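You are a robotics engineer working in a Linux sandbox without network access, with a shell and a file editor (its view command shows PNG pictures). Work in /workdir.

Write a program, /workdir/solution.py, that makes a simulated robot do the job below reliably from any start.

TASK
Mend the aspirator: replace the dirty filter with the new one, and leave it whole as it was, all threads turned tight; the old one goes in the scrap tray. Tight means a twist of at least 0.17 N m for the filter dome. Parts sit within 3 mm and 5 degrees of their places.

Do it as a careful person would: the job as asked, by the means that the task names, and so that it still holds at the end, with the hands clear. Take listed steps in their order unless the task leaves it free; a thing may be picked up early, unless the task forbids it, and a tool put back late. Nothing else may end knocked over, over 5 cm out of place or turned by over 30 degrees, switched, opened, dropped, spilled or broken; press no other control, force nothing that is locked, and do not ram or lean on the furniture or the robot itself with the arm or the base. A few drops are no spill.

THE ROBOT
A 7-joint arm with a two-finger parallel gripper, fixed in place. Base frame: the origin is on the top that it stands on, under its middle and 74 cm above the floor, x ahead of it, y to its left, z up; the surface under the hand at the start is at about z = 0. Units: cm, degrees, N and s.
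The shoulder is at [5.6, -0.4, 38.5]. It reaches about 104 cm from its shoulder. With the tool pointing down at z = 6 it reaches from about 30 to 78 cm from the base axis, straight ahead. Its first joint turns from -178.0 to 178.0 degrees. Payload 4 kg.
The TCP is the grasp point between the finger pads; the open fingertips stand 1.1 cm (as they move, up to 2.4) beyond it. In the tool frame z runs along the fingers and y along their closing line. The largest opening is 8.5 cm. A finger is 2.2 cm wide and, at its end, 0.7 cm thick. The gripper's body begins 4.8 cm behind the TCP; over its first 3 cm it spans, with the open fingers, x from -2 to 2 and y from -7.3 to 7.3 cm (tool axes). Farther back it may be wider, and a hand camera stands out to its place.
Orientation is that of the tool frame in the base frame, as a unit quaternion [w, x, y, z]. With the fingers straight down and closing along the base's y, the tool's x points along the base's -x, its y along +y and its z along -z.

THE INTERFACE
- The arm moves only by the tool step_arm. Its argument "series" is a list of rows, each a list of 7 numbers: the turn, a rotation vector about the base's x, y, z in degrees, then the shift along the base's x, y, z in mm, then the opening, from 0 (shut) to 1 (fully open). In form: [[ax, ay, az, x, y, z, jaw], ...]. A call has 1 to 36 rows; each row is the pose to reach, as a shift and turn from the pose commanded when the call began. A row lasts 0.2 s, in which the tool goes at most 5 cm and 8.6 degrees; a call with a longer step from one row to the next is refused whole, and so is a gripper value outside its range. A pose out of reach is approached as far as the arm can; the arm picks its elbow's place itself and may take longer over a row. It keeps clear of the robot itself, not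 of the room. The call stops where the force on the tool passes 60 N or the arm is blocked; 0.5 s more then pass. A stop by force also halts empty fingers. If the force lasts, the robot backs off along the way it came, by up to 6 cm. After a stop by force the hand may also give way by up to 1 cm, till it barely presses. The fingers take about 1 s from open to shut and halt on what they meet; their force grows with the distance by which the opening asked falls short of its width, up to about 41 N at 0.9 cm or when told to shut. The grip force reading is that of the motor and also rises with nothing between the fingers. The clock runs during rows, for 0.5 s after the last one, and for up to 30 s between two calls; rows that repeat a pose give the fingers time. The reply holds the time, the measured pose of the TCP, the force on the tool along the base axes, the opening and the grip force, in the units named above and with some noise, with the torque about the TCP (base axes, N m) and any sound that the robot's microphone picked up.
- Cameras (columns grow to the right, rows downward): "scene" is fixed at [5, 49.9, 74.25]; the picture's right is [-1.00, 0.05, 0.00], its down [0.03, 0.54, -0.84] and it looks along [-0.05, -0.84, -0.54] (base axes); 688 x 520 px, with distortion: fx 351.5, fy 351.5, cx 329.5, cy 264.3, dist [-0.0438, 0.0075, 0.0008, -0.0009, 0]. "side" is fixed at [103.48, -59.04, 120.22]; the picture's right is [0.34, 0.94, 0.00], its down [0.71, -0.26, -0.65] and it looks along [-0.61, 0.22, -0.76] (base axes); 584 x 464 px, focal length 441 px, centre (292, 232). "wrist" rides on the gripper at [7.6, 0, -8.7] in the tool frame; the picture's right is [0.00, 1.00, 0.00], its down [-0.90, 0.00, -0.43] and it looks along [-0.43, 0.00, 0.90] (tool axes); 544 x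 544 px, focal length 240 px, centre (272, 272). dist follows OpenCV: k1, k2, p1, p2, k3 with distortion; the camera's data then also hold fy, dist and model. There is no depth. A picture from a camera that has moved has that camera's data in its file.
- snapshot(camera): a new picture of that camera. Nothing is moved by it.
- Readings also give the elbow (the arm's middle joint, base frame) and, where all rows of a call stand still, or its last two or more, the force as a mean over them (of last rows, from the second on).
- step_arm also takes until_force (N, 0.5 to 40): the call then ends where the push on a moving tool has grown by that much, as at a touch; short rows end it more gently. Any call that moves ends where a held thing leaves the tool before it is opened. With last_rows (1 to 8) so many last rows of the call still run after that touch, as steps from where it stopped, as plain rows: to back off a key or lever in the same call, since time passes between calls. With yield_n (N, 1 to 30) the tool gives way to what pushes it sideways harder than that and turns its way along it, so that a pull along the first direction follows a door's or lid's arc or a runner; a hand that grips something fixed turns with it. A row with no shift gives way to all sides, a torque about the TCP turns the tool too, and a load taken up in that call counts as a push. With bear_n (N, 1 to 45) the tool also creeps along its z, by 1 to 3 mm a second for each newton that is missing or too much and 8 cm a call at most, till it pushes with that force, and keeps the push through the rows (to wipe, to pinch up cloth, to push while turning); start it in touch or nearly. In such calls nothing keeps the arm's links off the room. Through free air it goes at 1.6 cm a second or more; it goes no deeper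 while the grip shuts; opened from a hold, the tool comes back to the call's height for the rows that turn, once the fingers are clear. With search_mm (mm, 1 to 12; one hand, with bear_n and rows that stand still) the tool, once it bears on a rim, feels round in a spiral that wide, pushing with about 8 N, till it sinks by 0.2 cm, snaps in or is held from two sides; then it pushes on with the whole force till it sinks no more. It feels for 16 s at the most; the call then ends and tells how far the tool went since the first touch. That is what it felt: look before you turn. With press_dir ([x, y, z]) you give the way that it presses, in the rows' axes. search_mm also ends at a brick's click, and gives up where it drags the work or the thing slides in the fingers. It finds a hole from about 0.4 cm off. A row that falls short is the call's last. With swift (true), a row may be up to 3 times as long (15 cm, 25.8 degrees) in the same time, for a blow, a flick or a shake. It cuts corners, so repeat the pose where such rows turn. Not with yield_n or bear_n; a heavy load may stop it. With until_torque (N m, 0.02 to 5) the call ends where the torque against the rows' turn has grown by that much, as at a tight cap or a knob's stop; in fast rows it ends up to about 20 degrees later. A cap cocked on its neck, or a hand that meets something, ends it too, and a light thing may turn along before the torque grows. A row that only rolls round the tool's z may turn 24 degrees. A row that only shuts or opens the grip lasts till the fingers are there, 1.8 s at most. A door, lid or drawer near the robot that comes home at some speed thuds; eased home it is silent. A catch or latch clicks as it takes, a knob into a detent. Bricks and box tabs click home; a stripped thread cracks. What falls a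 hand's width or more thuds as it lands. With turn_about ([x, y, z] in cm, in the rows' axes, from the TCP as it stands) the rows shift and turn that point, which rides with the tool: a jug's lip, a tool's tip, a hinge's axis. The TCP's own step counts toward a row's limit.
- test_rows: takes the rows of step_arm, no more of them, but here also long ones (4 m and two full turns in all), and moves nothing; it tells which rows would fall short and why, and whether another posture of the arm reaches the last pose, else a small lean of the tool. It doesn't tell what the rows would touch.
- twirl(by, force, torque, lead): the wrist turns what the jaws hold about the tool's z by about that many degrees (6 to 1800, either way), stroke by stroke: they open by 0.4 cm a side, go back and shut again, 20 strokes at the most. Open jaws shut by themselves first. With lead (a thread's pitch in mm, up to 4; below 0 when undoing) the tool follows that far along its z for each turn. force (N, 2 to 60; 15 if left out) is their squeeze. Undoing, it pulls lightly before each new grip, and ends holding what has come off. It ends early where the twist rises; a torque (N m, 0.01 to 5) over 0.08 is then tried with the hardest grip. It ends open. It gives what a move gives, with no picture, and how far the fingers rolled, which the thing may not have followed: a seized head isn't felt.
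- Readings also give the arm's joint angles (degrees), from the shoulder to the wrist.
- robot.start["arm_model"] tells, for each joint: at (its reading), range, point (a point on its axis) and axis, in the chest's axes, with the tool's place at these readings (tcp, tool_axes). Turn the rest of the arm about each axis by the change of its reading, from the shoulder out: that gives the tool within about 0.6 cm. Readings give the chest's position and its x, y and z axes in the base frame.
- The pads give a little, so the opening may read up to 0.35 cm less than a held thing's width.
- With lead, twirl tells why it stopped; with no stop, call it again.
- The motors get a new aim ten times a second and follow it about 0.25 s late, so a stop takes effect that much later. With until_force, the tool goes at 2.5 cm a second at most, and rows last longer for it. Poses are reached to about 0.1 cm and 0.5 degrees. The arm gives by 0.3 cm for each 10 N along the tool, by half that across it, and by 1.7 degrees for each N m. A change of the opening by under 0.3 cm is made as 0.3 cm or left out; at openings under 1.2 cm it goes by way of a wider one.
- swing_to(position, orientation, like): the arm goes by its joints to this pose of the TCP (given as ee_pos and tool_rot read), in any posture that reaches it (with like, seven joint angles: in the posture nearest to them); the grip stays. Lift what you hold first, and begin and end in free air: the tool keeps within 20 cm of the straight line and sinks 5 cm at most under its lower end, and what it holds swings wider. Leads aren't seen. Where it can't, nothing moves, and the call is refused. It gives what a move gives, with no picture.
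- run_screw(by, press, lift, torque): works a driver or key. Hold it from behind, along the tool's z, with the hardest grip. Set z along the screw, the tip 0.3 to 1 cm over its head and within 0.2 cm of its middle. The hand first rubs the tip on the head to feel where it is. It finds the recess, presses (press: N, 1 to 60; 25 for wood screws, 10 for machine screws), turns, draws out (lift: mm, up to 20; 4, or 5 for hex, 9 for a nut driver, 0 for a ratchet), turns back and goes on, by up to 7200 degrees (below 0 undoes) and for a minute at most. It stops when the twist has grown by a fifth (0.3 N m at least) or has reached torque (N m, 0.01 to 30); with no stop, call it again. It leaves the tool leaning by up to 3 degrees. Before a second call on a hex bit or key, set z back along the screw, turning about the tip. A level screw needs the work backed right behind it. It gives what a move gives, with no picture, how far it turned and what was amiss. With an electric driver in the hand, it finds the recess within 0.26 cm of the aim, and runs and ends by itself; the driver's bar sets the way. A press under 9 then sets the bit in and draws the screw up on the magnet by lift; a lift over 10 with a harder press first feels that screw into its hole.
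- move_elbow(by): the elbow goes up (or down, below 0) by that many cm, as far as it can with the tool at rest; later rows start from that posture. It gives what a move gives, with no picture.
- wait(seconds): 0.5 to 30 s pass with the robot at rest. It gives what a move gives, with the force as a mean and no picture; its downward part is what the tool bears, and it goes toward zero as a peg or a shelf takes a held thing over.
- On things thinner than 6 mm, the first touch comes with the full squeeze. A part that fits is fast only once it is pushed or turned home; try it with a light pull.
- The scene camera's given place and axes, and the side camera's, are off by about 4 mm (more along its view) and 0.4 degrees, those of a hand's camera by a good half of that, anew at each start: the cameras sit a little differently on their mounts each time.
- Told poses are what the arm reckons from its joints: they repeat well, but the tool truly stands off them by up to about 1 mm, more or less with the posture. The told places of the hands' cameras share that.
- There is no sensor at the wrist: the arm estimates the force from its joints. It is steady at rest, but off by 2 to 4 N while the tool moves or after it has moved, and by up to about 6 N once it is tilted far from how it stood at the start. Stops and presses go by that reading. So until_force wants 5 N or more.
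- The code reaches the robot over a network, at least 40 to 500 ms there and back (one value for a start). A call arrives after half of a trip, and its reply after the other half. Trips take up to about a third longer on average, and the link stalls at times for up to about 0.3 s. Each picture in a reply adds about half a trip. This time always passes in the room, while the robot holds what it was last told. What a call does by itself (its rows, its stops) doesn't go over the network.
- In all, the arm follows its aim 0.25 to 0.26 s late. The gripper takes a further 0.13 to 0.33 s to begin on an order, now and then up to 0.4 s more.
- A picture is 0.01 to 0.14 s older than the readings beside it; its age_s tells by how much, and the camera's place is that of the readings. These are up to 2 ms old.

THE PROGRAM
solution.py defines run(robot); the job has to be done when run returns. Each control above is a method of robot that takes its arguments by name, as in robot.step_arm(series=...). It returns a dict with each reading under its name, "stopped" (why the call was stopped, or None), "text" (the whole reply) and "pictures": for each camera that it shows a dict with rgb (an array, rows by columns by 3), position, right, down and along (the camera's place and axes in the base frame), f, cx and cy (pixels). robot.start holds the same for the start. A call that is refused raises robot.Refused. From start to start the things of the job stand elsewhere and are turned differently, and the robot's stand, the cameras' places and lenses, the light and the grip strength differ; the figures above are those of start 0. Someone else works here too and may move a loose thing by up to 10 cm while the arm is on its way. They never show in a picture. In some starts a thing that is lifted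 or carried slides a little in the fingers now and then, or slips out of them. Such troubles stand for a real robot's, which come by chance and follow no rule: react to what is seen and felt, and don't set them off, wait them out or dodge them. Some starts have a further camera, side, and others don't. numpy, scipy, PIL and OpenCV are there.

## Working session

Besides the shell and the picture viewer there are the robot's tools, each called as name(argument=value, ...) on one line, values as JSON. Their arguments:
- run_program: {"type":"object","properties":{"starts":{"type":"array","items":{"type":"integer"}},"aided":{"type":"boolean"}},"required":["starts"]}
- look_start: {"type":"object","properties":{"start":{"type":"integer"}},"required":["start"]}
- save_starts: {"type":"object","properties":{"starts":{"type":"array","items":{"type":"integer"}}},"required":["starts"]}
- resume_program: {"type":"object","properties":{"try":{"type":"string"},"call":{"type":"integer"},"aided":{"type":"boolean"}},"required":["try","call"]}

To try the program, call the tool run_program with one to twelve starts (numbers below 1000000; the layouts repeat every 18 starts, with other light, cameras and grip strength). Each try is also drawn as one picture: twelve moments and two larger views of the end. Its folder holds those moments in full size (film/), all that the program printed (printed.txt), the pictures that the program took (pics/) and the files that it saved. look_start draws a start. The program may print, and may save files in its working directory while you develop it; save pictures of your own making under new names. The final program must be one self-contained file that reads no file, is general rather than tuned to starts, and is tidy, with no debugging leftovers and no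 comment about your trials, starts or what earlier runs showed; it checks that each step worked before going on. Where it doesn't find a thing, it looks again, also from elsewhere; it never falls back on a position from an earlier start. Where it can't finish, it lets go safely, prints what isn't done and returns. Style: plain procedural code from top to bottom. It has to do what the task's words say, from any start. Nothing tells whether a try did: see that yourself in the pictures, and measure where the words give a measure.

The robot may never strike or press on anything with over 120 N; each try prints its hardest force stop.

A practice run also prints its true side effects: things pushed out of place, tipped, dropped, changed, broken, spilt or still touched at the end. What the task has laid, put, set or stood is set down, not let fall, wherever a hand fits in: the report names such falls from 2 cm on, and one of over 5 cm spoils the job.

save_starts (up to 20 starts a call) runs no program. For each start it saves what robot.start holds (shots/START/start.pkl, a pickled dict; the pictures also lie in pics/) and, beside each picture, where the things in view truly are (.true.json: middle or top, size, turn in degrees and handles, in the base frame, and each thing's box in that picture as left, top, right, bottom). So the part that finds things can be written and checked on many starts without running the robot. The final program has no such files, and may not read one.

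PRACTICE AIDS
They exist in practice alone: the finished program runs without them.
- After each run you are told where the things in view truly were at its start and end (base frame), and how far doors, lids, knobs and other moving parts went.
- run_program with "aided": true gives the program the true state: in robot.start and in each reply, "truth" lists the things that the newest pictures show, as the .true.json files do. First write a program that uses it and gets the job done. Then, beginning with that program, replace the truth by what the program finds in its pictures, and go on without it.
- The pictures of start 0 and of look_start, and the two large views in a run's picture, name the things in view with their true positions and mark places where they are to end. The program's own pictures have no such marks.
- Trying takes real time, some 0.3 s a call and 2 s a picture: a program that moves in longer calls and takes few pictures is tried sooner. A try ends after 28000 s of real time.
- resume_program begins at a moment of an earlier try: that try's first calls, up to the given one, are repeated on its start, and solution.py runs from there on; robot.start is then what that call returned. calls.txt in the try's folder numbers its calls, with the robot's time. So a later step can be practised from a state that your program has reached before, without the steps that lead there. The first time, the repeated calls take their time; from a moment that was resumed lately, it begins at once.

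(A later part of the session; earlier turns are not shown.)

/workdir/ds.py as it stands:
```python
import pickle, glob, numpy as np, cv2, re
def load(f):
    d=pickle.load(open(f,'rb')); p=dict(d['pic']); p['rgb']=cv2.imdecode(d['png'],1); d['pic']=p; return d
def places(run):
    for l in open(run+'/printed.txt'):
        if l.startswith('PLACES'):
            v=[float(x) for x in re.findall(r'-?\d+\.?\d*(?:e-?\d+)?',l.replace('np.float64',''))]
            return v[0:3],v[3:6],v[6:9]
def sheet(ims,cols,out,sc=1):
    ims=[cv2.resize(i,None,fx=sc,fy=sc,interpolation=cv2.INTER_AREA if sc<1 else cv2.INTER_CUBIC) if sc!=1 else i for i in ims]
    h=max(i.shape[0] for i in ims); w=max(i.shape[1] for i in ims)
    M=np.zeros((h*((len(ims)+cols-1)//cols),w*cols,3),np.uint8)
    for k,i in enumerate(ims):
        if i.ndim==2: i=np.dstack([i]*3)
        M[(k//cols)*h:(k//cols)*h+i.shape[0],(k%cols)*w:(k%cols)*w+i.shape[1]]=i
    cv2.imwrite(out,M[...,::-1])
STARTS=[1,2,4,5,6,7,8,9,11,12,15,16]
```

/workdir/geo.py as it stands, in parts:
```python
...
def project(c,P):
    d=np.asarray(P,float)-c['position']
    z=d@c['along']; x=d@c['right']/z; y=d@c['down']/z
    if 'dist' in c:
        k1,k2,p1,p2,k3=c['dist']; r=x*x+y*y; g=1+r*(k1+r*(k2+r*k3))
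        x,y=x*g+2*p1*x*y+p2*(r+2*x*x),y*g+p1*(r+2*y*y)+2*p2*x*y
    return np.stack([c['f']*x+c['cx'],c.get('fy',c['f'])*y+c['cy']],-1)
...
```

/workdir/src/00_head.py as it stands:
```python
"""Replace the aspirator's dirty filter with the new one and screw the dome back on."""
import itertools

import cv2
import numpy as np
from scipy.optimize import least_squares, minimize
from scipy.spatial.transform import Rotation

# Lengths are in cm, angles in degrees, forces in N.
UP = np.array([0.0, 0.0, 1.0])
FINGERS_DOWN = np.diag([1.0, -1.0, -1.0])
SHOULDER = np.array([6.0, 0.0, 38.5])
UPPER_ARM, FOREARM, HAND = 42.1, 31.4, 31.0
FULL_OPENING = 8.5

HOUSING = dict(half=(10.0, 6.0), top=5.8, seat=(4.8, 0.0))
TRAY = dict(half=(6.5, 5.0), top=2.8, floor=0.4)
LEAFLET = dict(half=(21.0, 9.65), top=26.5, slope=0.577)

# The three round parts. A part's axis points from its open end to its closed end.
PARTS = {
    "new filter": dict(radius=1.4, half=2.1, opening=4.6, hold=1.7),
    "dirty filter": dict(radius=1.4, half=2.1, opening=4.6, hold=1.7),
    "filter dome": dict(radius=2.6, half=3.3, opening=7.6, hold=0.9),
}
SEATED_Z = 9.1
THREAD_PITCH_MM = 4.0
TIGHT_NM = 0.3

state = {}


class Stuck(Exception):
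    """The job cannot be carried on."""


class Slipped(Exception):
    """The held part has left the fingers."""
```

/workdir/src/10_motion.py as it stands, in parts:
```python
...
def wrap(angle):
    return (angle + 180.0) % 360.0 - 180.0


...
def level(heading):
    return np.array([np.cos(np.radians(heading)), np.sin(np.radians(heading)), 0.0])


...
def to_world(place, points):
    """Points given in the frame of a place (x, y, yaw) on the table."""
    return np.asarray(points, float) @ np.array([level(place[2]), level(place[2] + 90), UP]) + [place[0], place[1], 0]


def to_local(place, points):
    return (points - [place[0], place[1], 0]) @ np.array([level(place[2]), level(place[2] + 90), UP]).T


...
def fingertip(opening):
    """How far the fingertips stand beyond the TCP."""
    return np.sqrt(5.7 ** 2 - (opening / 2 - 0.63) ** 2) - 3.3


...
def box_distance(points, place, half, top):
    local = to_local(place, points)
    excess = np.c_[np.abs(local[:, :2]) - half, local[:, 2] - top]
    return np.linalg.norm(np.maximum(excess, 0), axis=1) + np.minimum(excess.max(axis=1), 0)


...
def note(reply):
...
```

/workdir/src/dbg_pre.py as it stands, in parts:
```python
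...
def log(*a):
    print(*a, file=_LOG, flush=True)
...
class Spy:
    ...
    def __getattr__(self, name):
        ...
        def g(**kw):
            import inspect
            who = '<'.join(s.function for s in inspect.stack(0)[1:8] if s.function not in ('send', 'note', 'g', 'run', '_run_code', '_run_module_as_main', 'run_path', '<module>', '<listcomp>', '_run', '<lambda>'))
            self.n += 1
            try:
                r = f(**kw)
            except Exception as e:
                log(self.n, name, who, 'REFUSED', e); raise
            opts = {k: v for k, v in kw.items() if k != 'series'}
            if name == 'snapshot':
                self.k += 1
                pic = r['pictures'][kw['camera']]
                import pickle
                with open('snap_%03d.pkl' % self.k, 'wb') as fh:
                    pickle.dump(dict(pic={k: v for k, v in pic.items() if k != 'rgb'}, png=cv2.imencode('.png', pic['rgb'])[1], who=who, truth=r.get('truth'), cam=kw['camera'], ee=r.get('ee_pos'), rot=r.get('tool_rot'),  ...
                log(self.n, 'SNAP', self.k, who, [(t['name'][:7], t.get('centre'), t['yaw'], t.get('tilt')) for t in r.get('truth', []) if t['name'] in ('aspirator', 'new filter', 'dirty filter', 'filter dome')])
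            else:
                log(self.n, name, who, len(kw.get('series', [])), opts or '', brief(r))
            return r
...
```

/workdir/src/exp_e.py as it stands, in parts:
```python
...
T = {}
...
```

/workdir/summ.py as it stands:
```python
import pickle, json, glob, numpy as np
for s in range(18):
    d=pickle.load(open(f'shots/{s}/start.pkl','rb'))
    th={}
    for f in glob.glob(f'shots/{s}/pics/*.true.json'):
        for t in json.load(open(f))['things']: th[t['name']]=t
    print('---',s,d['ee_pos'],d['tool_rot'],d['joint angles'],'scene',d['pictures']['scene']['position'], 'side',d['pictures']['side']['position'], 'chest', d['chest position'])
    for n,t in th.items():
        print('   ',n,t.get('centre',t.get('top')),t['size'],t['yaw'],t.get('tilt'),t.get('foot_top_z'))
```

```bash
cd /workdir && python summ.py | cut -c1-200 | head -40; cat > t1.py <<'EOF'
from ds import *
def chroma(rgb):
    l=np.log(cv2.GaussianBlur(rgb.astype(np.float32),(0,0),0.8)+4); return np.dstack([l[...,0]-l[...,1],l[...,2]-l[...,1]]),l.mean(2)
for s in STARTS:
    out=[]
    for f in sorted(glob.glob(f'runs/011_start{s}/snap_*.pkl'))[:10:2]:
        p=load(f)['pic']; c,l=chroma(p['rgb'])
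        m=(c[...,0]<-0.05)&(c[...,1]<0.08)&(l>3.8)
        h,xe,ye=np.histogram2d(c[m][:,0],c[m][:,1],bins=60,range=[[-.6,0],[-.5,.1]])
        h=cv2.GaussianBlur(h,(0,0),1.5); i,j=np.unravel_index(h.argmax(),h.shape)
        m&=np.linalg.norm(c-[xe[i],ye[j]],axis=2)<0.06
        out.append('%.3f %.3f L%3d sd%.3f'%(*np.median(c[m],0),np.exp(np.median(l[m])),c[m].std(0).mean()))
    print(s,p['f'],' | '.join(out))
EOF
python t1.py
```

```text
--- 0 [33.71, -42.81, 34.19] [0.0, 0.0, 1.0, 0.0] [-47.6, 30.3, 16.1, 78.4, -8.5, 72.5, -115.9] scene [ 5.   49.9  74.25] side [103.48 -59.04 120.22] chest [0.01, -0.02, 38.47]
    aspirator [59.4, -15.1, 4.2] [20.0, 13.2, 8.4] 141.0 0 [0.0, 8.4]
    new filter [70.0, -31.7, 2.3] [2.8, 2.8, 4.2] -154.0 90 [0.9, 3.7]
    filter dome [55.3, -12.5, 9.1] [5.3, 5.2, 6.6] 141.0 0 [5.8, 12.4]
    dirty filter [55.3, -12.5, 9.1] [2.8, 2.8, 4.2] 141.0 0 [7.0, 11.2]
    scrap tray [41.4, -1.0, 0.4] [12.4, 9.4] 115.0 None None
    filter leaflet [32.7, -22.1, 13.3] [42.0, 19.3, 26.5] 140.0 0 [0.0, 26.5]
--- 1 [50.21, 26.64, 27.09] [0.001, -0.001, 1.0, 0.0] [17.4, 37.0, -23.0, 83.2, 15.3, 62.8, 136.9] scene [  5.07 -49.96  74.23] side [101.37 -90.01 159.89] chest [-0.02, 0.01, 38.48]
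    aspirator [60.7, -11.2, 4.2] [20.0, 13.2, 8.4] 143.0 0 [0.0, 8.4]
    new filter [70.5, -24.6, 2.3] [2.8, 2.8, 4.2] -147.0 90 [0.9, 3.7]
    filter dome [56.5, -8.8, 9.1] [5.3, 5.2, 6.6] 143.0 0 [5.8, 12.4]
    dirty filter [56.5, -8.8, 9.1] [2.8, 2.8, 4.2] 143.0 0 [7.0, 11.2]
    scrap tray [41.9, 0.1, 1.4] [13.0, 10.0, 2.8] 133.0 0 [0.0, 2.8]
--- 2 [2.18, 50.36, 33.01] [-0.001, 0.002, 1.0, 0.001] [89.7, 30.3, -7.3, 80.2, 3.8, 69.6, 82.5] scene [39.95 49.98 74.2 ] side [ -2.04 -25.16 132.71] chest [-0.01, 0.01, 38.47]
    aspirator [36.4, 48.7, 4.2] [20.0, 13.2, 8.4] 92.0 0 [0.0, 8.4]
    new filter [30.9, 23.2, 1.9] [2.8, 2.8, 4.2] -154.0 104 [-0.1, 3.8]
    filter dome [35.6, 53.4, 9.1] [5.3, 5.2, 6.6] 92.0 0 [5.8, 12.4]
    dirty filter [35.6, 53.4, 9.1] [2.8, 2.8, 4.2] 92.0 0 [7.0, 11.2]
    scrap tray [32.9, 73.2, 0.4] [12.4, 9.4] 82.0 None None
    filter leaflet [10.5, 49.8, 13.3] [42.0, 19.3, 26.5] 87.0 0 [0.0, 26.5]
--- 3 [47.3, -30.08, 33.32] [0.001, 0.0, 1.0, 0.0] [-22.8, 31.3, 22.4, 79.5, -12.0, 71.5, -133.9] scene [  5.05 -49.92  74.24] side [113.26 -84.37 107.1 ] chest [-0.01, 0.0, 38.47]
    aspirator [58.3, -14.1, 4.2] [20.0, 13.2, 8.4] 146.0 0 [0.0, 8.4]
    new filter [70.3, -30.0, 2.3] [2.8, 2.8, 4.2] 80.0 90 [0.9, 3.7]
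    filter dome [54.0, -11.9, 9.1] [5.3, 5.2, 6.6] 146.0 0 [5.8, 12.4]
    dirty filter [54.0, -11.9, 9.1] [2.8, 2.8, 4.2] 146.0 0 [7.0, 11.2]
    scrap tray [39.8, -3.3, 1.4] [13.0, 10.0, 2.8] 142.0 0 [0.0, 2.8]
    filter leaflet [31.9, -27.2, 13.3] [42.0, 19.3, 26.5] 123.0 0 [0.0, 26.5]
    filter board [69.1, -34.0, 0.5] [9.0, 9.0, 0.9] 144.0 0 [0.0, 0.9]
--- 4 [54.37, 1.91, 32.32] [0.002, 0.0, 1.0, 0.001] [-29.1, 38.3, -54.8, 84.6, 31.9, 73.5, 151.2] scene [ 22.07 -49.92  58.25] side [187.34 -23.66 138.69] chest [0.01, 0.02, 38.48]
    aspirator [61.5, -12.3, 4.2] [20.0, 13.2, 8.4] 152.0 0 [0.0, 8.4]
    new filter [74.4, -27.7, 2.3] [2.8, 2.8, 4.2] 42.0 90 [0.9, 3.7]
    filter dome [57.0, -10.6, 9.1] [5.3, 5.2, 6.6] 152.0 0 [5.8, 12.4]
    dirty filter [57.0, -10.6, 9.1] [2.8, 2.8, 4.2] 152.0 0 [7.0, 11.2]
    scrap tray [43.8, -0.5, 1.4] [13.0, 10.0, 2.8] 126.0 0 [0.0, 2.8]
    filter leaflet [40.4, -26.9, 13.3] [42.0, 19.3, 26.5] 145.0 0 [0.0, 26.5]
--- 5 [46.94, -27.4, 37.07] [0.001, 0.0, 1.0, 0.0] [-16.6, 27.8, 28.1, 79.1, -13.1, 76.3, -135.0] scene [ 5.07 49.93 58.24] side [104.85 -70.42 117.1 ] chest [-0.0, -0.0, 38.49]
    aspirator [54.1, -19.5, 4.2] [20.0, 13.2, 8.4] 121.0 0 [0.0, 8.4]
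    new filter [66.4, -38.7, 2.3] [2.8, 2.8, 4.2] -121.0 90 [0.9, 3.7]
    filter dome [51.1, -15.7, 9.1] [5.3, 5.2, 6.6] 121.0 0 [5.8, 12.4]
    dirty filter [51.1, -15.7, 9.1] [2.8, 2.8, 4.2] 121.0 0 [7.0, 11.2]
1 239.7 -0.153 -0.140 L159 sd0.009 | -0.162 -0.142 L139 sd0.009 | -0.167 -0.146 L122 sd0.010 | -0.156 -0.136 L155 sd0.011 | -0.174 -0.164 L117 sd0.013
2 239.7 -0.097 -0.170 L178 sd0.010 | -0.097 -0.174 L164 sd0.010 | -0.097 -0.174 L167 sd0.010
4 239.7 -0.151 -0.111 L183 sd0.010 | -0.155 -0.104 L179 sd0.009 | -0.157 -0.101 L187 sd0.008 | -0.157 -0.101 L189 sd0.010 | -0.162 -0.115 L173 sd0.010
5 239.7 -0.178 -0.147 L139 sd0.010 | -0.183 -0.142 L119 sd0.009 | -0.194 -0.149 L109 sd0.009 | -0.178 -0.138 L140 sd0.010 | -0.203 -0.166 L 91 sd0.013
6 239.7 -0.125 -0.157 L168 sd0.010 | -0.137 -0.168 L140 sd0.012 | -0.141 -0.172 L130 sd0.011
7 239.7 -0.113 -0.133 L170 sd0.011 | -0.116 -0.133 L165 sd0.012 | -0.116 -0.132 L168 sd0.011
8 239.7 -0.157 -0.160 L140 sd0.010 | -0.156 -0.151 L143 sd0.009 | -0.160 -0.156 L130 sd0.010 | -0.149 -0.147 L160 sd0.010 | -0.157 -0.160 L154 sd0.011
9 239.7 -0.156 -0.136 L160 sd0.010 | -0.161 -0.133 L147 sd0.009 | -0.168 -0.137 L131 sd0.009 | -0.153 -0.123 L174 sd0.010 | -0.159 -0.141 L149 sd0.010
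11 239.7 -0.123 -0.141 L165 sd0.011 | -0.135 -0.151 L134 sd0.011 | -0.136 -0.151 L143 sd0.011
12 239.7 -0.244 -0.067 L153 sd0.012 | -0.247 -0.065 L151 sd0.013 | -0.250 -0.064 L141 sd0.012
15 239.7 -0.147 -0.185 L142 sd0.011 | -0.141 -0.177 L155 sd0.013 | -0.141 -0.177 L152 sd0.012 | -0.141 -0.176 L155 sd0.011 | -0.145 -0.189 L136 sd0.011
16 239.7 -0.210 -0.096 L199 sd0.009 | -0.212 -0.092 L184 sd0.009 | -0.218 -0.093 L160 sd0.009 | -0.210 -0.091 L194 sd0.010 | -0.218 -0.100 L173 sd0.010
```

```bash
cd /workdir && cat > t2.py <<'EOF'
from ds import *
from geo import project
ims=[]
def crop(p,c,r=55):
    u,v=project(p,np.array(c,float)).astype(int); im=cv2.copyMakeBorder(p['rgb'],200,200,200,200,0); return im[v+200-r:v+200+r,u+200-r:u+200+r]
for s in [1,4,5,8,9,15,16]:
    for k in (8,9,10):
        try: d=load(f'runs/011_start{s}/snap_{k:03d}.pkl')
        except: continue
        t=[t for t in d['truth'] if t['name']=='new filter'][0]
        ims.append(crop(d['pic'],t['centre']))
for k,n in ((3,'filter dome'),(4,'filter dome'),(14,'filter dome'),(15,'filter dome'),(16,'filter dome'),(5,'dirty filter'),(6,'dirty filter'),(13,'dirty filter'),(17,'filter dome'),(19,'filter dome')):
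    d=load(f'runs/012_start1/snap_{k:03d}.pkl'); t=[t for t in d['truth'] if t['name']==n][0]
    ims.append(cv2.resize(crop(d['pic'],t['centre'],110),(110,110),interpolation=cv2.INTER_AREA))
sheet(ims,8,'a.png',2.2)
EOF
python t2.py
```

```text
(no output)
```

View /workdir/a.png

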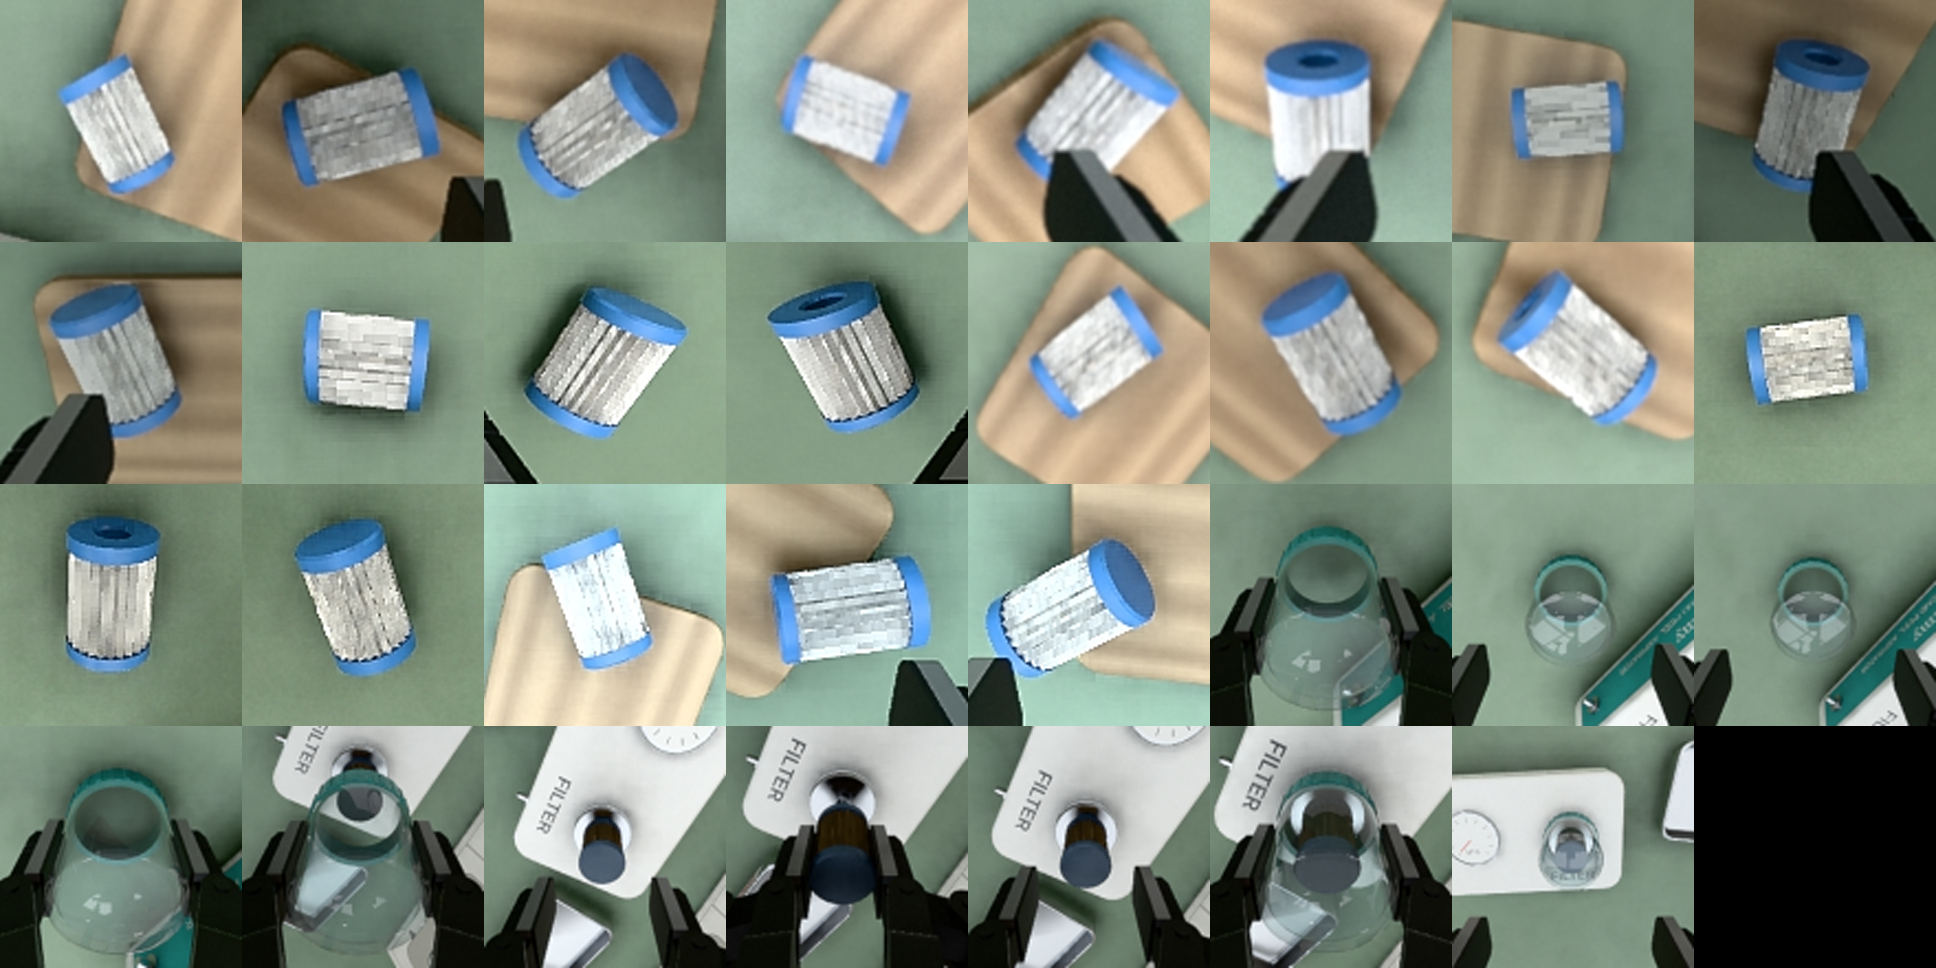

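```bash
cd /workdir && cat > t3.py <<'EOF'
from ds import *
from geo import project
def chroma(rgb):
    l=np.log(cv2.GaussianBlur(rgb.astype(np.float32),(0,0),0.6)+8); return np.dstack([l[...,0]-l[...,1],l[...,2]-l[...,1],l[...,1]])
def rel(p):
    c=chroma(p['rgb'])
    m=(c[...,0]<-0.05)&(c[...,1]<0.08)&(c[...,2]>3.8)
    h,xe,ye=np.histogram2d(c[m][:,0],c[m][:,1],bins=60,range=[[-.6,0],[-.5,.1]])
    h=cv2.GaussianBlur(h,(0,0),1.5); i,j=np.unravel_index(h.argmax(),h.shape)
    m&=np.linalg.norm(c[...,:2]-[xe[i],ye[j]],axis=2)<0.06
    return c-np.median(c[m],0)
if __name__=='__main__':
    ims=[]
    for f in ['011_start1/snap_001','011_start12/snap_002','011_start16/snap_008','011_start15/snap_005','012_start1/snap_004','012_start1/snap_005']:
        p=load(f'runs/{f}.pkl')['pic']; c=rel(p)[:400]
        ims.append(p['rgb'][:400])
        ims.append(np.uint8(np.clip(128+c[...,0]*250,0,255))); ims.append(np.uint8(np.clip(128+c[...,1]*250,0,255)))
    sheet(ims,6,'a.png',0.6)
    def ring(c,a,r,s,cam):
        e=np.cross(a,cam-c); e/=np.linalg.norm(e); g=np.cross(e,a)
        return np.array([c+a*x+r*(np.cos(t)*g+np.sin(t)*e) for x in s for t in np.linspace(-.7,.7,9)])
    def stat(c,p,P):
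        uv=project(p,P).astype(int); v=c[uv[:,1],uv[:,0]]; return ' '.join('%5.2f'%x for x in np.median(v,0))
    for s in [1,4,5,8,9,15,16]:
        d=load(f'runs/011_start{s}/snap_008.pkl'); p=d['pic']; c=rel(p)
        u,v=project(p,np.array([t for t in d['truth'] if t['name']=='new filter'][0]['centre'])).astype(int)
        w=c[v-40:v+40,u-40:u+40].reshape(-1,3); bl=w[w[:,1]-w[:,0]>0.35]; wh=c[v-5:v+5,u-5:u+5].reshape(-1,3); wd=w[w[:,0]>0.3]
        d=load(f'runs/011_start{s}/snap_005.pkl'); p=d['pic']; c=rel(p); t=np.array([t for t in d['truth'] if t['name']=='filter dome'][0]['centre'])
        print(s,'blue',np.round(np.median(bl,0),2),'pleat',np.round(np.median(wh,0),2),'wood',np.round(np.median(wd,0),2) if len(wd) else '', 'collar',stat(c,p,ring(t,np.array([0,0,1.]),2.6,[-2.7],p['position'])),'hous',stat(c,p,ring(t,np.array([0,0,1.]),4,[-3.3],p['position'])))
    for k in (4,14):
        d=load(f'runs/012_start1/snap_{k:03d}.pkl'); p=d['pic']; c=rel(p); t=np.array([t for t in d['truth'] if t['name']=='filter dome'][0]['centre'])
        print([ (z,stat(c,p,ring(t,np.array([0,0,1.]),2.6,[z],p['position']))) for z in (-3.6,-3,-2.5,-2,-1.5,0,1.5,2.5)])
    d=load(f'runs/012_start1/snap_005.pkl'); p=d['pic']; c=rel(p); t=np.array([t for t in d['truth'] if t['name']=='dirty filter'][0]['centre'])
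    print([ (z,stat(c,p,ring(t,np.array([0,0,1.]),r,[z],p['position']))) for z,r in ((-1.9,1.4),(-1,1.4),(0,1.4),(1,1.4),(1.9,1.4),(2.1,.5))])
EOF
python t3.py
```

```text
1 blue [-0.23  0.46 -0.11] pleat [0.14 0.12 0.19] wood [ 0.3  -0.08 -0.25] collar -0.01  0.13 -0.26 hous  0.14  0.13  0.38
4 blue [-0.14  0.42 -0.13] pleat [0.14 0.11 0.2 ] wood  collar -0.17  0.11 -0.20 hous  0.13  0.11  0.22
5 blue [-0.19  0.44 -0.17] pleat [0.14 0.11 0.14] wood  collar -0.23  0.11 -0.41 hous  0.15  0.13  0.35
8 blue [-0.27  0.47 -0.08] pleat [0.14 0.12 0.17] wood  collar -0.33  0.12 -0.31 hous  0.15  0.13  0.36
9 blue [-0.2   0.45 -0.1 ] pleat [0.14 0.11 0.12] wood  collar -0.16  0.13 -0.18 hous  0.15  0.13  0.35
15 blue [-0.28  0.48 -0.08] pleat [0.15 0.13 0.23] wood  collar -0.27  0.12 -0.13 hous  0.13  0.13  0.37
16 blue [-0.16  0.36 -0.17] pleat [0.17 0.09 0.12] wood  collar -0.18  0.11 -0.28 hous  0.14  0.12  0.32
[(-3.6, '-0.05 -0.01 -0.48'), (-3, '-0.36 -0.00 -0.64'), (-2.5, '-0.81  0.02 -0.71'), (-2, '-0.61  0.05 -0.64'), (-1.5, '-0.41  0.09 -0.18'), (0, '-0.12 -0.00 -0.50'), (1.5, '-0.05 -0.01 -0.50'), (2.5, '-0.05  0.00 -0.49')]
[(-3.6, '-0.04 -0.00 -0.47'), (-3, '-0.23 -0.00 -0.57'), (-2.5, '-0.67  0.02 -0.63'), (-2, '-0.54  0.06 -0.53'), (-1.5, '-0.36  0.09 -0.18'), (0, '-0.14  0.01 -0.45'), (1.5, '-0.05 -0.01 -0.53'), (2.5, '-0.06 -0.00 -0.50')]
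[(-1.9, ' 0.02  0.23 -1.41'), (-1, '-0.00  0.28 -1.36'), (0, ' 0.42 -0.70 -1.41'), (1, ' 0.43 -0.77 -1.33'), (1.9, ' 0.16  0.03 -1.08'), (2.1, '-0.01  0.31 -0.42')]
```

View /workdir/a.png

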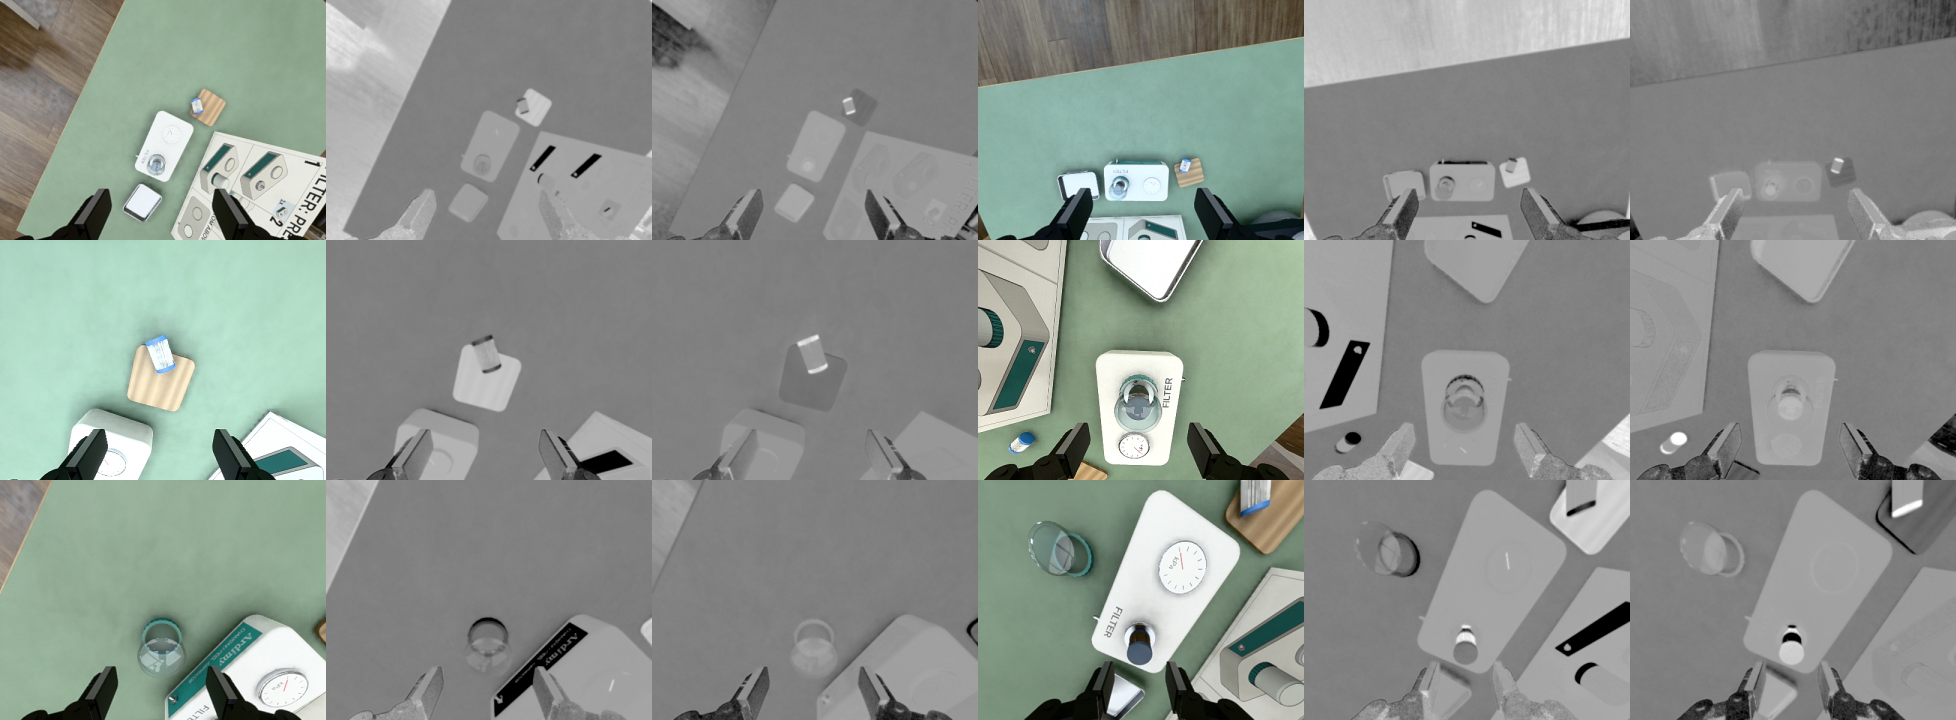

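```bash
cd /workdir && cat > src/20_vision.py <<'EOF'


# ---------------------------------------------------------------- pictures

def ramp(values, low, high):
    return np.clip((values - low) / (high - low), 0.0, 1.0)


def project(view, points):
    """Pixels of points, allowing for the measured error of the camera's mount."""
    turn = Rotation.from_rotvec(view["axes"] @ state["mount"][3:], degrees=True).as_matrix()
    rays = (points - eye(view)) @ turn @ np.array([view["right"], view["down"], view["along"]]).T
    return view["f"] * rays[..., :2] / np.maximum(rays[..., 2:], 1e-3) + [view["cx"] - 0.5, view["cy"] - 0.5]


def eye(view):
    return view["position"] + view["axes"] @ state["mount"][:3]


def sample(image, pixels):
    """An image's values at any array of pixels; 0 outside of it."""
    return map_coordinates(image, [pixels[..., 1], pixels[..., 0]], order=1)


def hand_mask(view):
    """1 where the picture shows the room, 0 where the hand is in the way."""
    mask = np.ones(view["rgb"].shape[:2], np.float32)
    gap, tip = view["opening"] / 2, fingertip(view["opening"])
    for side in (-1, 1):
        outline = [(1.25, gap - 0.1, tip + 0.2), (1.25, gap + 1.0, tip + 0.2), (1.4, gap + 1.7, tip - 2.5),
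                   (2.1, gap + 3.2, tip - 5.0), (2.1, gap - 0.1, tip - 5.0)]
        corners = np.array([(x * front, y * side, z) for x, y, z in outline for front in (-1, 1)])
        pixels = project(view, corners @ view["axes"].T + view["tcp"])
        cv2.fillConvexPoly(mask, cv2.convexHull(np.int32(np.round(pixels))), 0.0)
    mask[int(project(view, view["tcp"] + view["axes"] @ [-1.25, 0, tip - 2.2])[1]):] = 0.0
    return mask


def read_colours(view):
    """Maps from -1 (is not) to 1 (is) for each colour, judged against the table's; 0 where unseen."""
    light = np.log(cv2.GaussianBlur(view["rgb"].astype(np.float32), (0, 0), 0.6) + 8.0)
    tint = light[..., [0, 2]] - light[..., [1]]
    seen = hand_mask(view)
    if "table tint" not in state:
        greenish = tint[(tint[..., 0] < -0.03) & (tint[..., 1] < 0.06) & (light[..., 1] > 4.0) & (seen > 0)]
        state["table tint"] = np.median(greenish, axis=0)
    near = (np.linalg.norm(tint - state["table tint"], axis=2) < 0.06) & (seen > 0)
    tint -= np.median(tint[near], axis=0) if near.sum() > 5000 else state["table tint"]
    red, blue = tint[..., 0], tint[..., 1]
    bright = light[..., 1] - np.median(light[..., 1][near if near.sum() > 5000 else seen > 0])
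    off_table = np.hypot(red, blue)
    shares = dict(
        table=ramp(off_table, 0.14, 0.04),
        white=np.minimum(ramp(np.hypot(red - 0.16, blue - 0.11), 0.17, 0.07), ramp(bright, -1.0, -0.6)),
        blue=np.minimum(ramp(blue - red, 0.1, 0.5), ramp(blue, 0.14, 0.28)),
        teal=np.minimum(ramp(red, -0.03, -0.25), ramp(blue, 0.32, 0.22)),
        glass=ramp(off_table, 0.015, 0.05),
        slate=np.minimum(ramp(blue - red, 0.05, 0.25), ramp(bright, 0.1, -0.2)),
        brown=np.minimum(ramp(red - blue, 0.3, 0.7), ramp(bright, -0.2, -0.6)))
    view.update({name: np.float32((2 * share - 1) * seen) for name, share in shares.items()}, bright=bright, seen=seen)
    return view


def look():
    reply = note(state["robot"].snapshot(camera="wrist"))
    view = {key: np.asarray(value) for key, value in reply["pictures"]["wrist"].items()}
    return read_colours(dict(view, tcp=state["tcp"], axes=state["axes"], opening=reply["grip_width"]))


# ---------------------------------------------------------------- the things that stand still

def rounded(half, radius, z, count=7):
    """Points round a rectangle with round corners."""
    return np.array([np.r_[np.sign(level(quarter + 45)[:2]) * (np.array(half) - radius), z] + radius * level(quarter + turn)
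                     for quarter in (0, 90, 180, 270) for turn in np.linspace(0, 90, count)])


def patch(xs, ys, zs):
    return np.array(list(itertools.product(xs, ys, zs)), float)


def frame(half, z):
    """Points along the four sides of a rectangle."""
    steps = np.linspace(-0.8, 0.8, 7)
    return np.vstack([patch(half[0] * steps, (-half[1], half[1]), [z]), patch((-half[0], half[0]), half[1] * steps, [z])])


def best_place(views, marks, places):
    """The place (x, y, yaw) at which the marks (points, colour) best have their colours, and how well they do."""
    nearby = patch(*[np.linspace(-1, 1, 5)] * 3) * [1.5, 1.5, 8.0]
    for scale in (1.0, 0.5, 0.25, 0.0):
        cos, sin = np.cos(np.radians(places[:, 2:])), np.sin(np.radians(places[:, 2:]))
        scores = np.zeros(len(places))
        for points, colour in marks:
            x, y, z = points.T
            spots = np.stack([places[:, :1] + cos * x - sin * y, places[:, 1:2] + sin * x + cos * y, z + 0 * cos], axis=-1)
            scores += np.mean([sample(view[colour], project(view, spots)).mean(axis=1) for view in views], axis=0)
        best = places[np.argmax(scores)]
        places = best + scale * nearby
    return best, scores.max() / len(marks)


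def white_places(view, z):
    """Places, turned every way, wherever the picture shows white within the arm's reach."""
    spots = patch(np.arange(-90, 90, 1.5), np.arange(-90, 90, 1.5), [z])
    spots = spots[np.linalg.norm(spots[:, :2] - SHOULDER[:2], axis=1) < 88]
    spots = spots[sample(view["white"], project(view, spots)) > 0]
    return np.array([(x, y, yaw) for x, y, _ in spots for yaw in range(0, 180, 15)] or [(0.0, 0.0, 0.0)])


def spot_housing(view):
    top = HOUSING["top"]
    marks = [(np.vstack([frame((9.0, 5.0), top), patch((-6, -3, 0, 3, 6), (-3.5, 3.5), [top])]), "white"),
             (frame((11.2, 7.2), top), "table")]
    place, score = best_place([view], marks, white_places(view, top))
    ends = [sample(view["bright"], project(view, to_world(place, patch(side * np.arange(3.8, 6, 0.5), (-1, 0, 1), (7, 9, 11)))))
            for side in (1, -1)]
    return place + [0, 0, 180 * (ends[0].mean() > ends[1].mean())], score


def spot_tray(view):
    top = TRAY["top"]
    marks = [(frame((5.9, 4.4), top), "white"), (frame((7.4, 5.9), top), "table")]
    places = white_places(view, top)
    return best_place([view], marks, places[box_distance(places * [1, 1, 0], state["housing"], HOUSING["half"], 1) > -1])


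def spot_leaflet(view):
    def on_face(xs, zs):
        return np.array([(x, LEAFLET["slope"] * z - LEAFLET["half"][1], z) for x in xs for z in zs])

    marks = [(np.vstack([on_face(np.arange(-20, 21, 2.5), (0.7, 4)), on_face((-20.2, 20.2), range(1, 26, 2))]), "white"),
             (np.vstack([on_face(np.arange(-20, 21, 2.5), [0.0]) - [0, 1, 0], on_face((-22, 22), range(1, 14, 2))]), "table")]
    behind = patch(np.arange(-24, 25, 2), np.arange(14, 40, 1.5), np.arange(-40, 41, 5))
    places = np.c_[to_world(state["housing"], behind)[:, :2], state["housing"][2] + behind[:, 2]]
    return best_place([view], marks, places)


def housing_outline(view, place):
    corners = [rounded(*ring) for ring in HOUSING["rings"]]
    return project(view, to_world(place, np.vstack(corners)))


def housing_edges(view, place, reach):
    """Pixels and outward normals where the housing meets the table, sought this far from its expected outline."""
    hull = cv2.convexHull(np.float32(housing_outline(view, place)))[:, 0].astype(float)
    sides = np.roll(hull, -1, axis=0) - hull
    lengths = np.linalg.norm(sides, axis=1)
    stations = np.linspace(0, lengths.sum(), 200, endpoint=False)
    side = np.searchsorted(np.cumsum(lengths), stations, side="right")
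    along = sides[side] / lengths[side, None]
    pixels = hull[side] + along * (stations - (np.cumsum(lengths) - lengths)[side])[:, None]
    normals = along[:, ::-1] * [1, -1]
    across = np.arange(-reach, reach + 0.1, 0.5)
    profiles = sample(view["table"], pixels[:, None] + normals[:, None] * across[:, None])
    clean = (profiles[:, 0] < -0.8) & (profiles[:, -1] > 0.8)
    return (pixels - normals * 0.25 * profiles.sum(axis=1, keepdims=True))[clean], normals[clean]


def fit_housing(views, place, calibrate=False):
    """The housing's exact place from its outline, and the share of the outline that was found there.

    With calibrate, views from several sides also give the error of the camera's mount.
    """
    def misfit(guess, edges):
        if calibrate:
            state["mount"] = guess[4:]
        gaps = [(normals @ housing_outline(view, guess[:3]).T).max(axis=1) + guess[3] - (normals * pixels).sum(axis=1)
                for view, (pixels, normals) in zip(views, edges)]
        return np.concatenate([*gaps, guess[3:4], guess[4:] / 0.1, 1e-3 * (guess[:3] - place)])

    guess = np.r_[place, 0.0, state["mount"] if calibrate else []]
    for reach in (12, 7, 4):
        edges = [housing_edges(view, guess[:3], reach) for view in views]
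        guess = least_squares(misfit, guess, args=(edges,), loss="soft_l1", f_scale=0.5).x
    return guess[:3], (np.abs(misfit(guess, edges)) < 1.0).sum() / (200 * len(views))
EOF
sed -i 's/^from scipy.optimize import/from scipy.ndimage import map_coordinates\nfrom scipy.optimize import/' src/00_head.py
sed -i 's/^HOUSING = .*/HOUSING = dict(half=(10.0, 6.0), top=5.8, seat=(4.8, 0.0),\n               rings=[((10.0, 6.0), 2.0, 0.5), ((9.8, 5.85), 1.9, 5.75)])/' src/00_head.py
cat > vs.py <<'EOF'
# offline harness: the program's functions on saved pictures
import numpy as np, glob
from ds import *
exec(''.join(open(f).read() for f in sorted(glob.glob('src/[0-9]*.py'))))
def mkview(f):
    d=load(f); w,x,y,z=d['rot']
    v={k:np.asarray(val) for k,val in d['pic'].items()}
    v=read_colours(dict(v,tcp=np.array(d['ee'],float),axes=Rotation.from_quat([x,y,z,w]).as_matrix(),opening=d['grip']))
    v['truth']={}
    for t in d['truth'] or []:
        if 'centre' in t: v['truth'][t['name']]=t
    v['d']=d
    return v
def fresh():
    state.clear(); state.update(mount=np.zeros(6),held=None,parts={})
def poly(im,px,col=(255,0,0),closed=True,sc=1):
    cv2.polylines(im,[np.int32(((px+0.5)*sc-0.5)*16)],closed,col,1,cv2.LINE_AA,4)
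EOF
cat > t4.py <<'EOF'
from vs import *
import time
ims=[]
for s in STARTS:
    fresh(); run=f'runs/011_start{s}'; H,T,L=places(run)
    for k in (1,2):
        t0=time.time()
        v=mkview(f'{run}/snap_00{k}.pkl')
        h,hs=spot_housing(v); h2,q=fit_housing([v],h); state['housing']=h2
        t,ts=spot_tray(v); l,ls=spot_leaflet(v)
        e=lambda a,b,m=360: np.round(np.r_[a[:2]-np.array(b[:2]),(a[2]-b[2]+m/2)%m-m/2],1)
        print(s,k,e(h,H),'%.2f'%hs,e(h2,H),'%.2f'%q,'| tray',e(t,T,180),'%.2f'%ts,'| leaf',e(l,L),'%.2f'%ls,'%.1fs'%(time.time()-t0), np.round(np.r_[to_local(H,np.r_[L[:2],0])[:2],wrap(L[2]-H[2])]) if k==1 else '')
EOF
python t4.py
```

```text
Traceback (most recent call last):
  File "/workdir/t4.py", line 8, in <module>
    v=mkview(f'{run}/snap_00{k}.pkl')
  File "/workdir/vs.py", line 6, in mkview
    d=load(f); w,x,y,z=d['rot']
               ^^^^^^^
TypeError: cannot unpack non-iterable NoneType object
```

```bash
cd /workdir && python - <<'EOF'
import pickle, numpy as np
from scipy.spatial.transform import Rotation
for s in (0,1,5):
    d=pickle.load(open(f'shots/{s}/start.pkl','rb')); p=d['pictures']['wrist']; w,x,y,z=d['tool_rot']; R=Rotation.from_quat([x,y,z,w]).as_matrix()
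    print(np.round(R.T@np.array([p['right'],p['down'],p['along']]).T,4).T.tolist(), R.T@(np.array(p['position'])-d['ee_pos']), [k for k in p])
EOF
cat > vs.py <<'EOF'
# offline harness: the program's functions on saved pictures
import numpy as np, glob
from ds import *
exec(''.join(open(f).read() for f in sorted(glob.glob('src/[0-9]*.py'))))
_a=np.radians(25.5); CAM=np.array([[0,1,0],[-np.cos(_a),0,-np.sin(_a)],[-np.sin(_a),0,np.cos(_a)]])
def mkview(f,opening=None):
    d=load(f)
    v={k:np.asarray(val) for k,val in d['pic'].items()}
    st=d.get('state')
    if st: R,tcp=st['axes'],st['tcp']
    else:
        R=Rotation.from_matrix(np.array([v['right'],v['down'],v['along']]).T@CAM).as_matrix(); tcp=v['position']-R@[7.64,-0.06,-8.56]
    if opening is None: opening=d['grip'] or (max(st['opening'],2*PARTS[st['held']]['radius'] if st['held'] else 0) if st else 8.5)
    v=read_colours(dict(v,tcp=tcp,axes=R,opening=opening))
    v['truth']={}
    for t in d['truth'] or []:
        if 'centre' in t: v['truth'][t['name']]=t
    v['d']=d
    return v
def fresh():
    state.clear(); state.update(mount=np.zeros(6),held=None,parts={})
def poly(im,px,col=(255,0,0),closed=True,sc=1):
    cv2.polylines(im,[np.int32(((px+0.5)*sc-0.5)*16)],closed,col,1,cv2.LINE_AA,4)
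EOF
python - <<'EOF'
import re
s=open('/workdir/src/20_vision.py').read()
s=s.replace('''    reply = note(state["robot"].snapshot(camera="wrist"))
    view = {key: np.asarray(value) for key, value in reply["pictures"]["wrist"].items()}
    return read_colours(dict(view, tcp=state["tcp"], axes=state["axes"], opening=reply["grip_width"]))''','''    picture = state["robot"].snapshot(camera="wrist")["pictures"]["wrist"]
    view = {key: np.asarray(value) for key, value in picture.items()}
    return read_colours(dict(view, tcp=state["tcp"], axes=state["axes"], opening=state["reply"]["grip_width"]))''')
open('/workdir/src/20_vision.py','w').write(s)
s=open('/workdir/src/dbg_pre.py').read()
s=s.replace("grip=r.get('grip_width')","grip=state['reply']['grip_width']")
open('/workdir/src/dbg_pre.py','w').write(s)
EOF
python t4.py
```

```text
[[0.0017, 1.0, 0.001], [-0.9019, 0.0019, -0.4319], [-0.4319, -0.0002, 0.9019]] [ 7.65 -0.06 -8.55] ['position', 'right', 'down', 'along', 'f', 'cx', 'cy', 'age_s', 'rgb']
[[-0.0016, 1.0, 0.0001], [-0.9035, -0.0014, -0.4288], [-0.4288, -0.0009, 0.9035]] [ 7.64304939 -0.07469695 -8.56530305] ['position', 'right', 'down', 'along', 'f', 'cx', 'cy', 'age_s', 'rgb']
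[[0.0004, 1.0, 0.0001], [-0.903, 0.0004, -0.4299], [-0.4299, 0.0001, 0.903]] [ 7.61288476 -0.06       -8.56524288] ['position', 'right', 'down', 'along', 'f', 'cx', 'cy', 'age_s', 'rgb']
1 1 [-0.9  0.1  0. ] 1.00 [-0.1  0.2 -0.1] 1.00 | tray [-0.6  0.3  0. ] 0.95 | leaf [-0.1  0.4 -0.1] 0.70 0.4s [ 8. 25.  5.]
1 2 [-0.7  0.8  1. ] 0.97 [-0.4 -0.   0.9] 0.88 | tray [-0.5  0.5 -2. ] 0.75 | leaf [ 0.2 -0.4 -2.1] 0.46 0.3s 
2 1 [-0.4 -0.5 -1. ] 1.00 [ 0.2 -0.  -0.5] 1.00 | tray [-0.1  0.3 -1. ] 0.94 | leaf [0.2 0.2 0.5] 0.80 0.3s [ 2. 25. -5.]
2 2 [ 0.4 -0.3  4. ] 0.98 [ 0.1 -0.2  1.7] 0.69 | tray [0.5 0.1 0. ] 0.74 | leaf [-0.1  0.2  1.7] 0.46 0.2s 
4 1 [-0.3  0.1  1. ] 1.00 [ 0.3 -0.   0.7] 0.98 | tray [-0.3  0.1 -1. ] 0.95 | leaf [0.4 0.1 0.7] 0.72 0.3s [12. 22. -7.]
4 2 [-0.3  0.8  1. ] 0.97 [0.  0.2 1. ] 0.68 | tray [-0.3  0.5  2. ] 0.83 | leaf [ 0.6 -0.8  0. ] 0.42 0.4s 
5 1 [-0.5  0.3 -1. ] 1.00 [ 0.2  0.2 -0. ] 1.00 | tray [0.4 0.4 0. ] 0.91 | leaf [0.2 0.6 1. ] 0.86 0.3s [-7. 21. 12.]
5 2 [0.  0.9 1. ] 0.97 [0.  0.3 1. ] 0.90 | tray [ 12.2 -30.2 -17. ] 0.46 | leaf [-0.8  0.6 -2. ] 0.48 0.6s 
6 1 [ 0.3  0.4 -1. ] 1.00 [ 0.6  0.  -0.5] 1.00 | tray [ 0.5 -0.2 -1. ] 0.96 | leaf [0.1 0.4 0.5] 0.76 0.2s [ 10.  30. -10.]
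6 2 [ 0.9 -0.3 -3. ] 0.99 [ 0.5  0.  -3. ] 0.53 | tray [ 0.1 -0.4  1. ] 0.74 | leaf [ -0.7 -10.7 -28. ] 0.37 0.3s 
7 1 [ 0.2 -0.8  1. ] 0.96 [-0.  -0.1  0.1] 0.94 | tray [ 0.2 -0.2  1. ] 0.99 | leaf [ 0.1 -0.6  0.1] 0.89 0.3s [15. 20. -1.]
7 2 [ 0.  -0.7  4. ] 0.92 [-0.2  0.   0.9] 0.78 | tray [-0.1 -0.   1. ] 0.90 | leaf [-0.1 -0.4 -1.1] 0.61 0.3s 
8 1 [-0.7  0.  -1. ] 1.00 [ 0.2  0.  -0.4] 1.00 | tray [0.  0.1 0. ] 0.82 | leaf [ 0.8  0.2 -1.4] 0.57 0.3s [13. 30. 13.]
8 2 [-0.1  1.   3. ] 0.90 [0.1 0.2 0.6] 0.83 | tray [  0.6  -1.4 -80. ] 0.44 | leaf [ 0.6  0.5 -1.4] 0.39 0.3s 
9 1 [ 0.6 -0.1  3. ] 0.98 [ 0.1 -0.2  0.6] 0.94 | tray [-0.4 -0.2 -1. ] 0.92 | leaf [ 0.1 -0.2  0.6] 0.72 0.3s [ 9. 27. -8.]
9 2 [ 0.7  0.6 -2. ] 0.96 [ 0.   0.2 -1.9] 0.78 | tray [0.  0.8 0. ] 0.76 | leaf [ 5.5 -4.6  3.1] 0.34 0.3s 
11 1 [-0.2  0.9  4. ] 1.00 [-0.4  0.5  0.4] 0.99 | tray [-0.4  0.3 -1. ] 0.98 | leaf [0.1 0.6 1.4] 0.84 0.3s [ 3. 26.  0.]
11 2 [0.6 0.1 1. ] 0.96 [0.1 0.6 0.9] 0.88 | tray [-22.5 -19.9  52. ] 0.41 | leaf [0.2 0.7 2.9] 0.40 0.3s 
12 1 [0.2 0.4 4. ] 0.95 [0.2 0.2 0.7] 0.81 | tray [0.6 0.7 0. ] 0.82 | leaf [0.4 0.7 0.7] 0.87 0.3s [ 4. 25.  2.]
12 2 [ 0.8 -0.7  1. ] 0.85 [ 0.2  0.  -0.1] 0.77 | tray [-19.1 -27.5  -2. ] 0.35 | leaf [ 0.3 -0.3 -1.1] 0.44 0.3s 
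15 1 [-1.1  0.2 -1. ] 1.00 [-0.3  0.3 -0.7] 1.00 | tray [-0.4  0.5 -1. ] 0.92 | leaf [-0.   0.1  0.3] 0.77 0.3s [ 21.  20. -18.]
15 2 [ 0.9 -0.5  0. ] 0.96 [ 0.5  0.2 -0.4] 0.95 | tray [ 1.  -0.2  0. ] 0.65 | leaf [ 0.8  0.6 -1.4] 0.41 0.2s 
16 1 [-0.5  0.5 -1. ] 1.00 [ 0.1  0.3 -0.6] 0.98 | tray [0.1 1.1 0. ] 0.86 | leaf [-0.1  0.4  0.4] 0.71 0.3s [ 1. 32. -3.]
16 2 [ 0.5  0.2 -1. ] 0.97 [-0.4  0.1 -1. ] 0.72 | tray [ 19.6 -19.2  -3. ] 0.49 | leaf [0.1 0.2 3. ] 0.27 0.6s 
```

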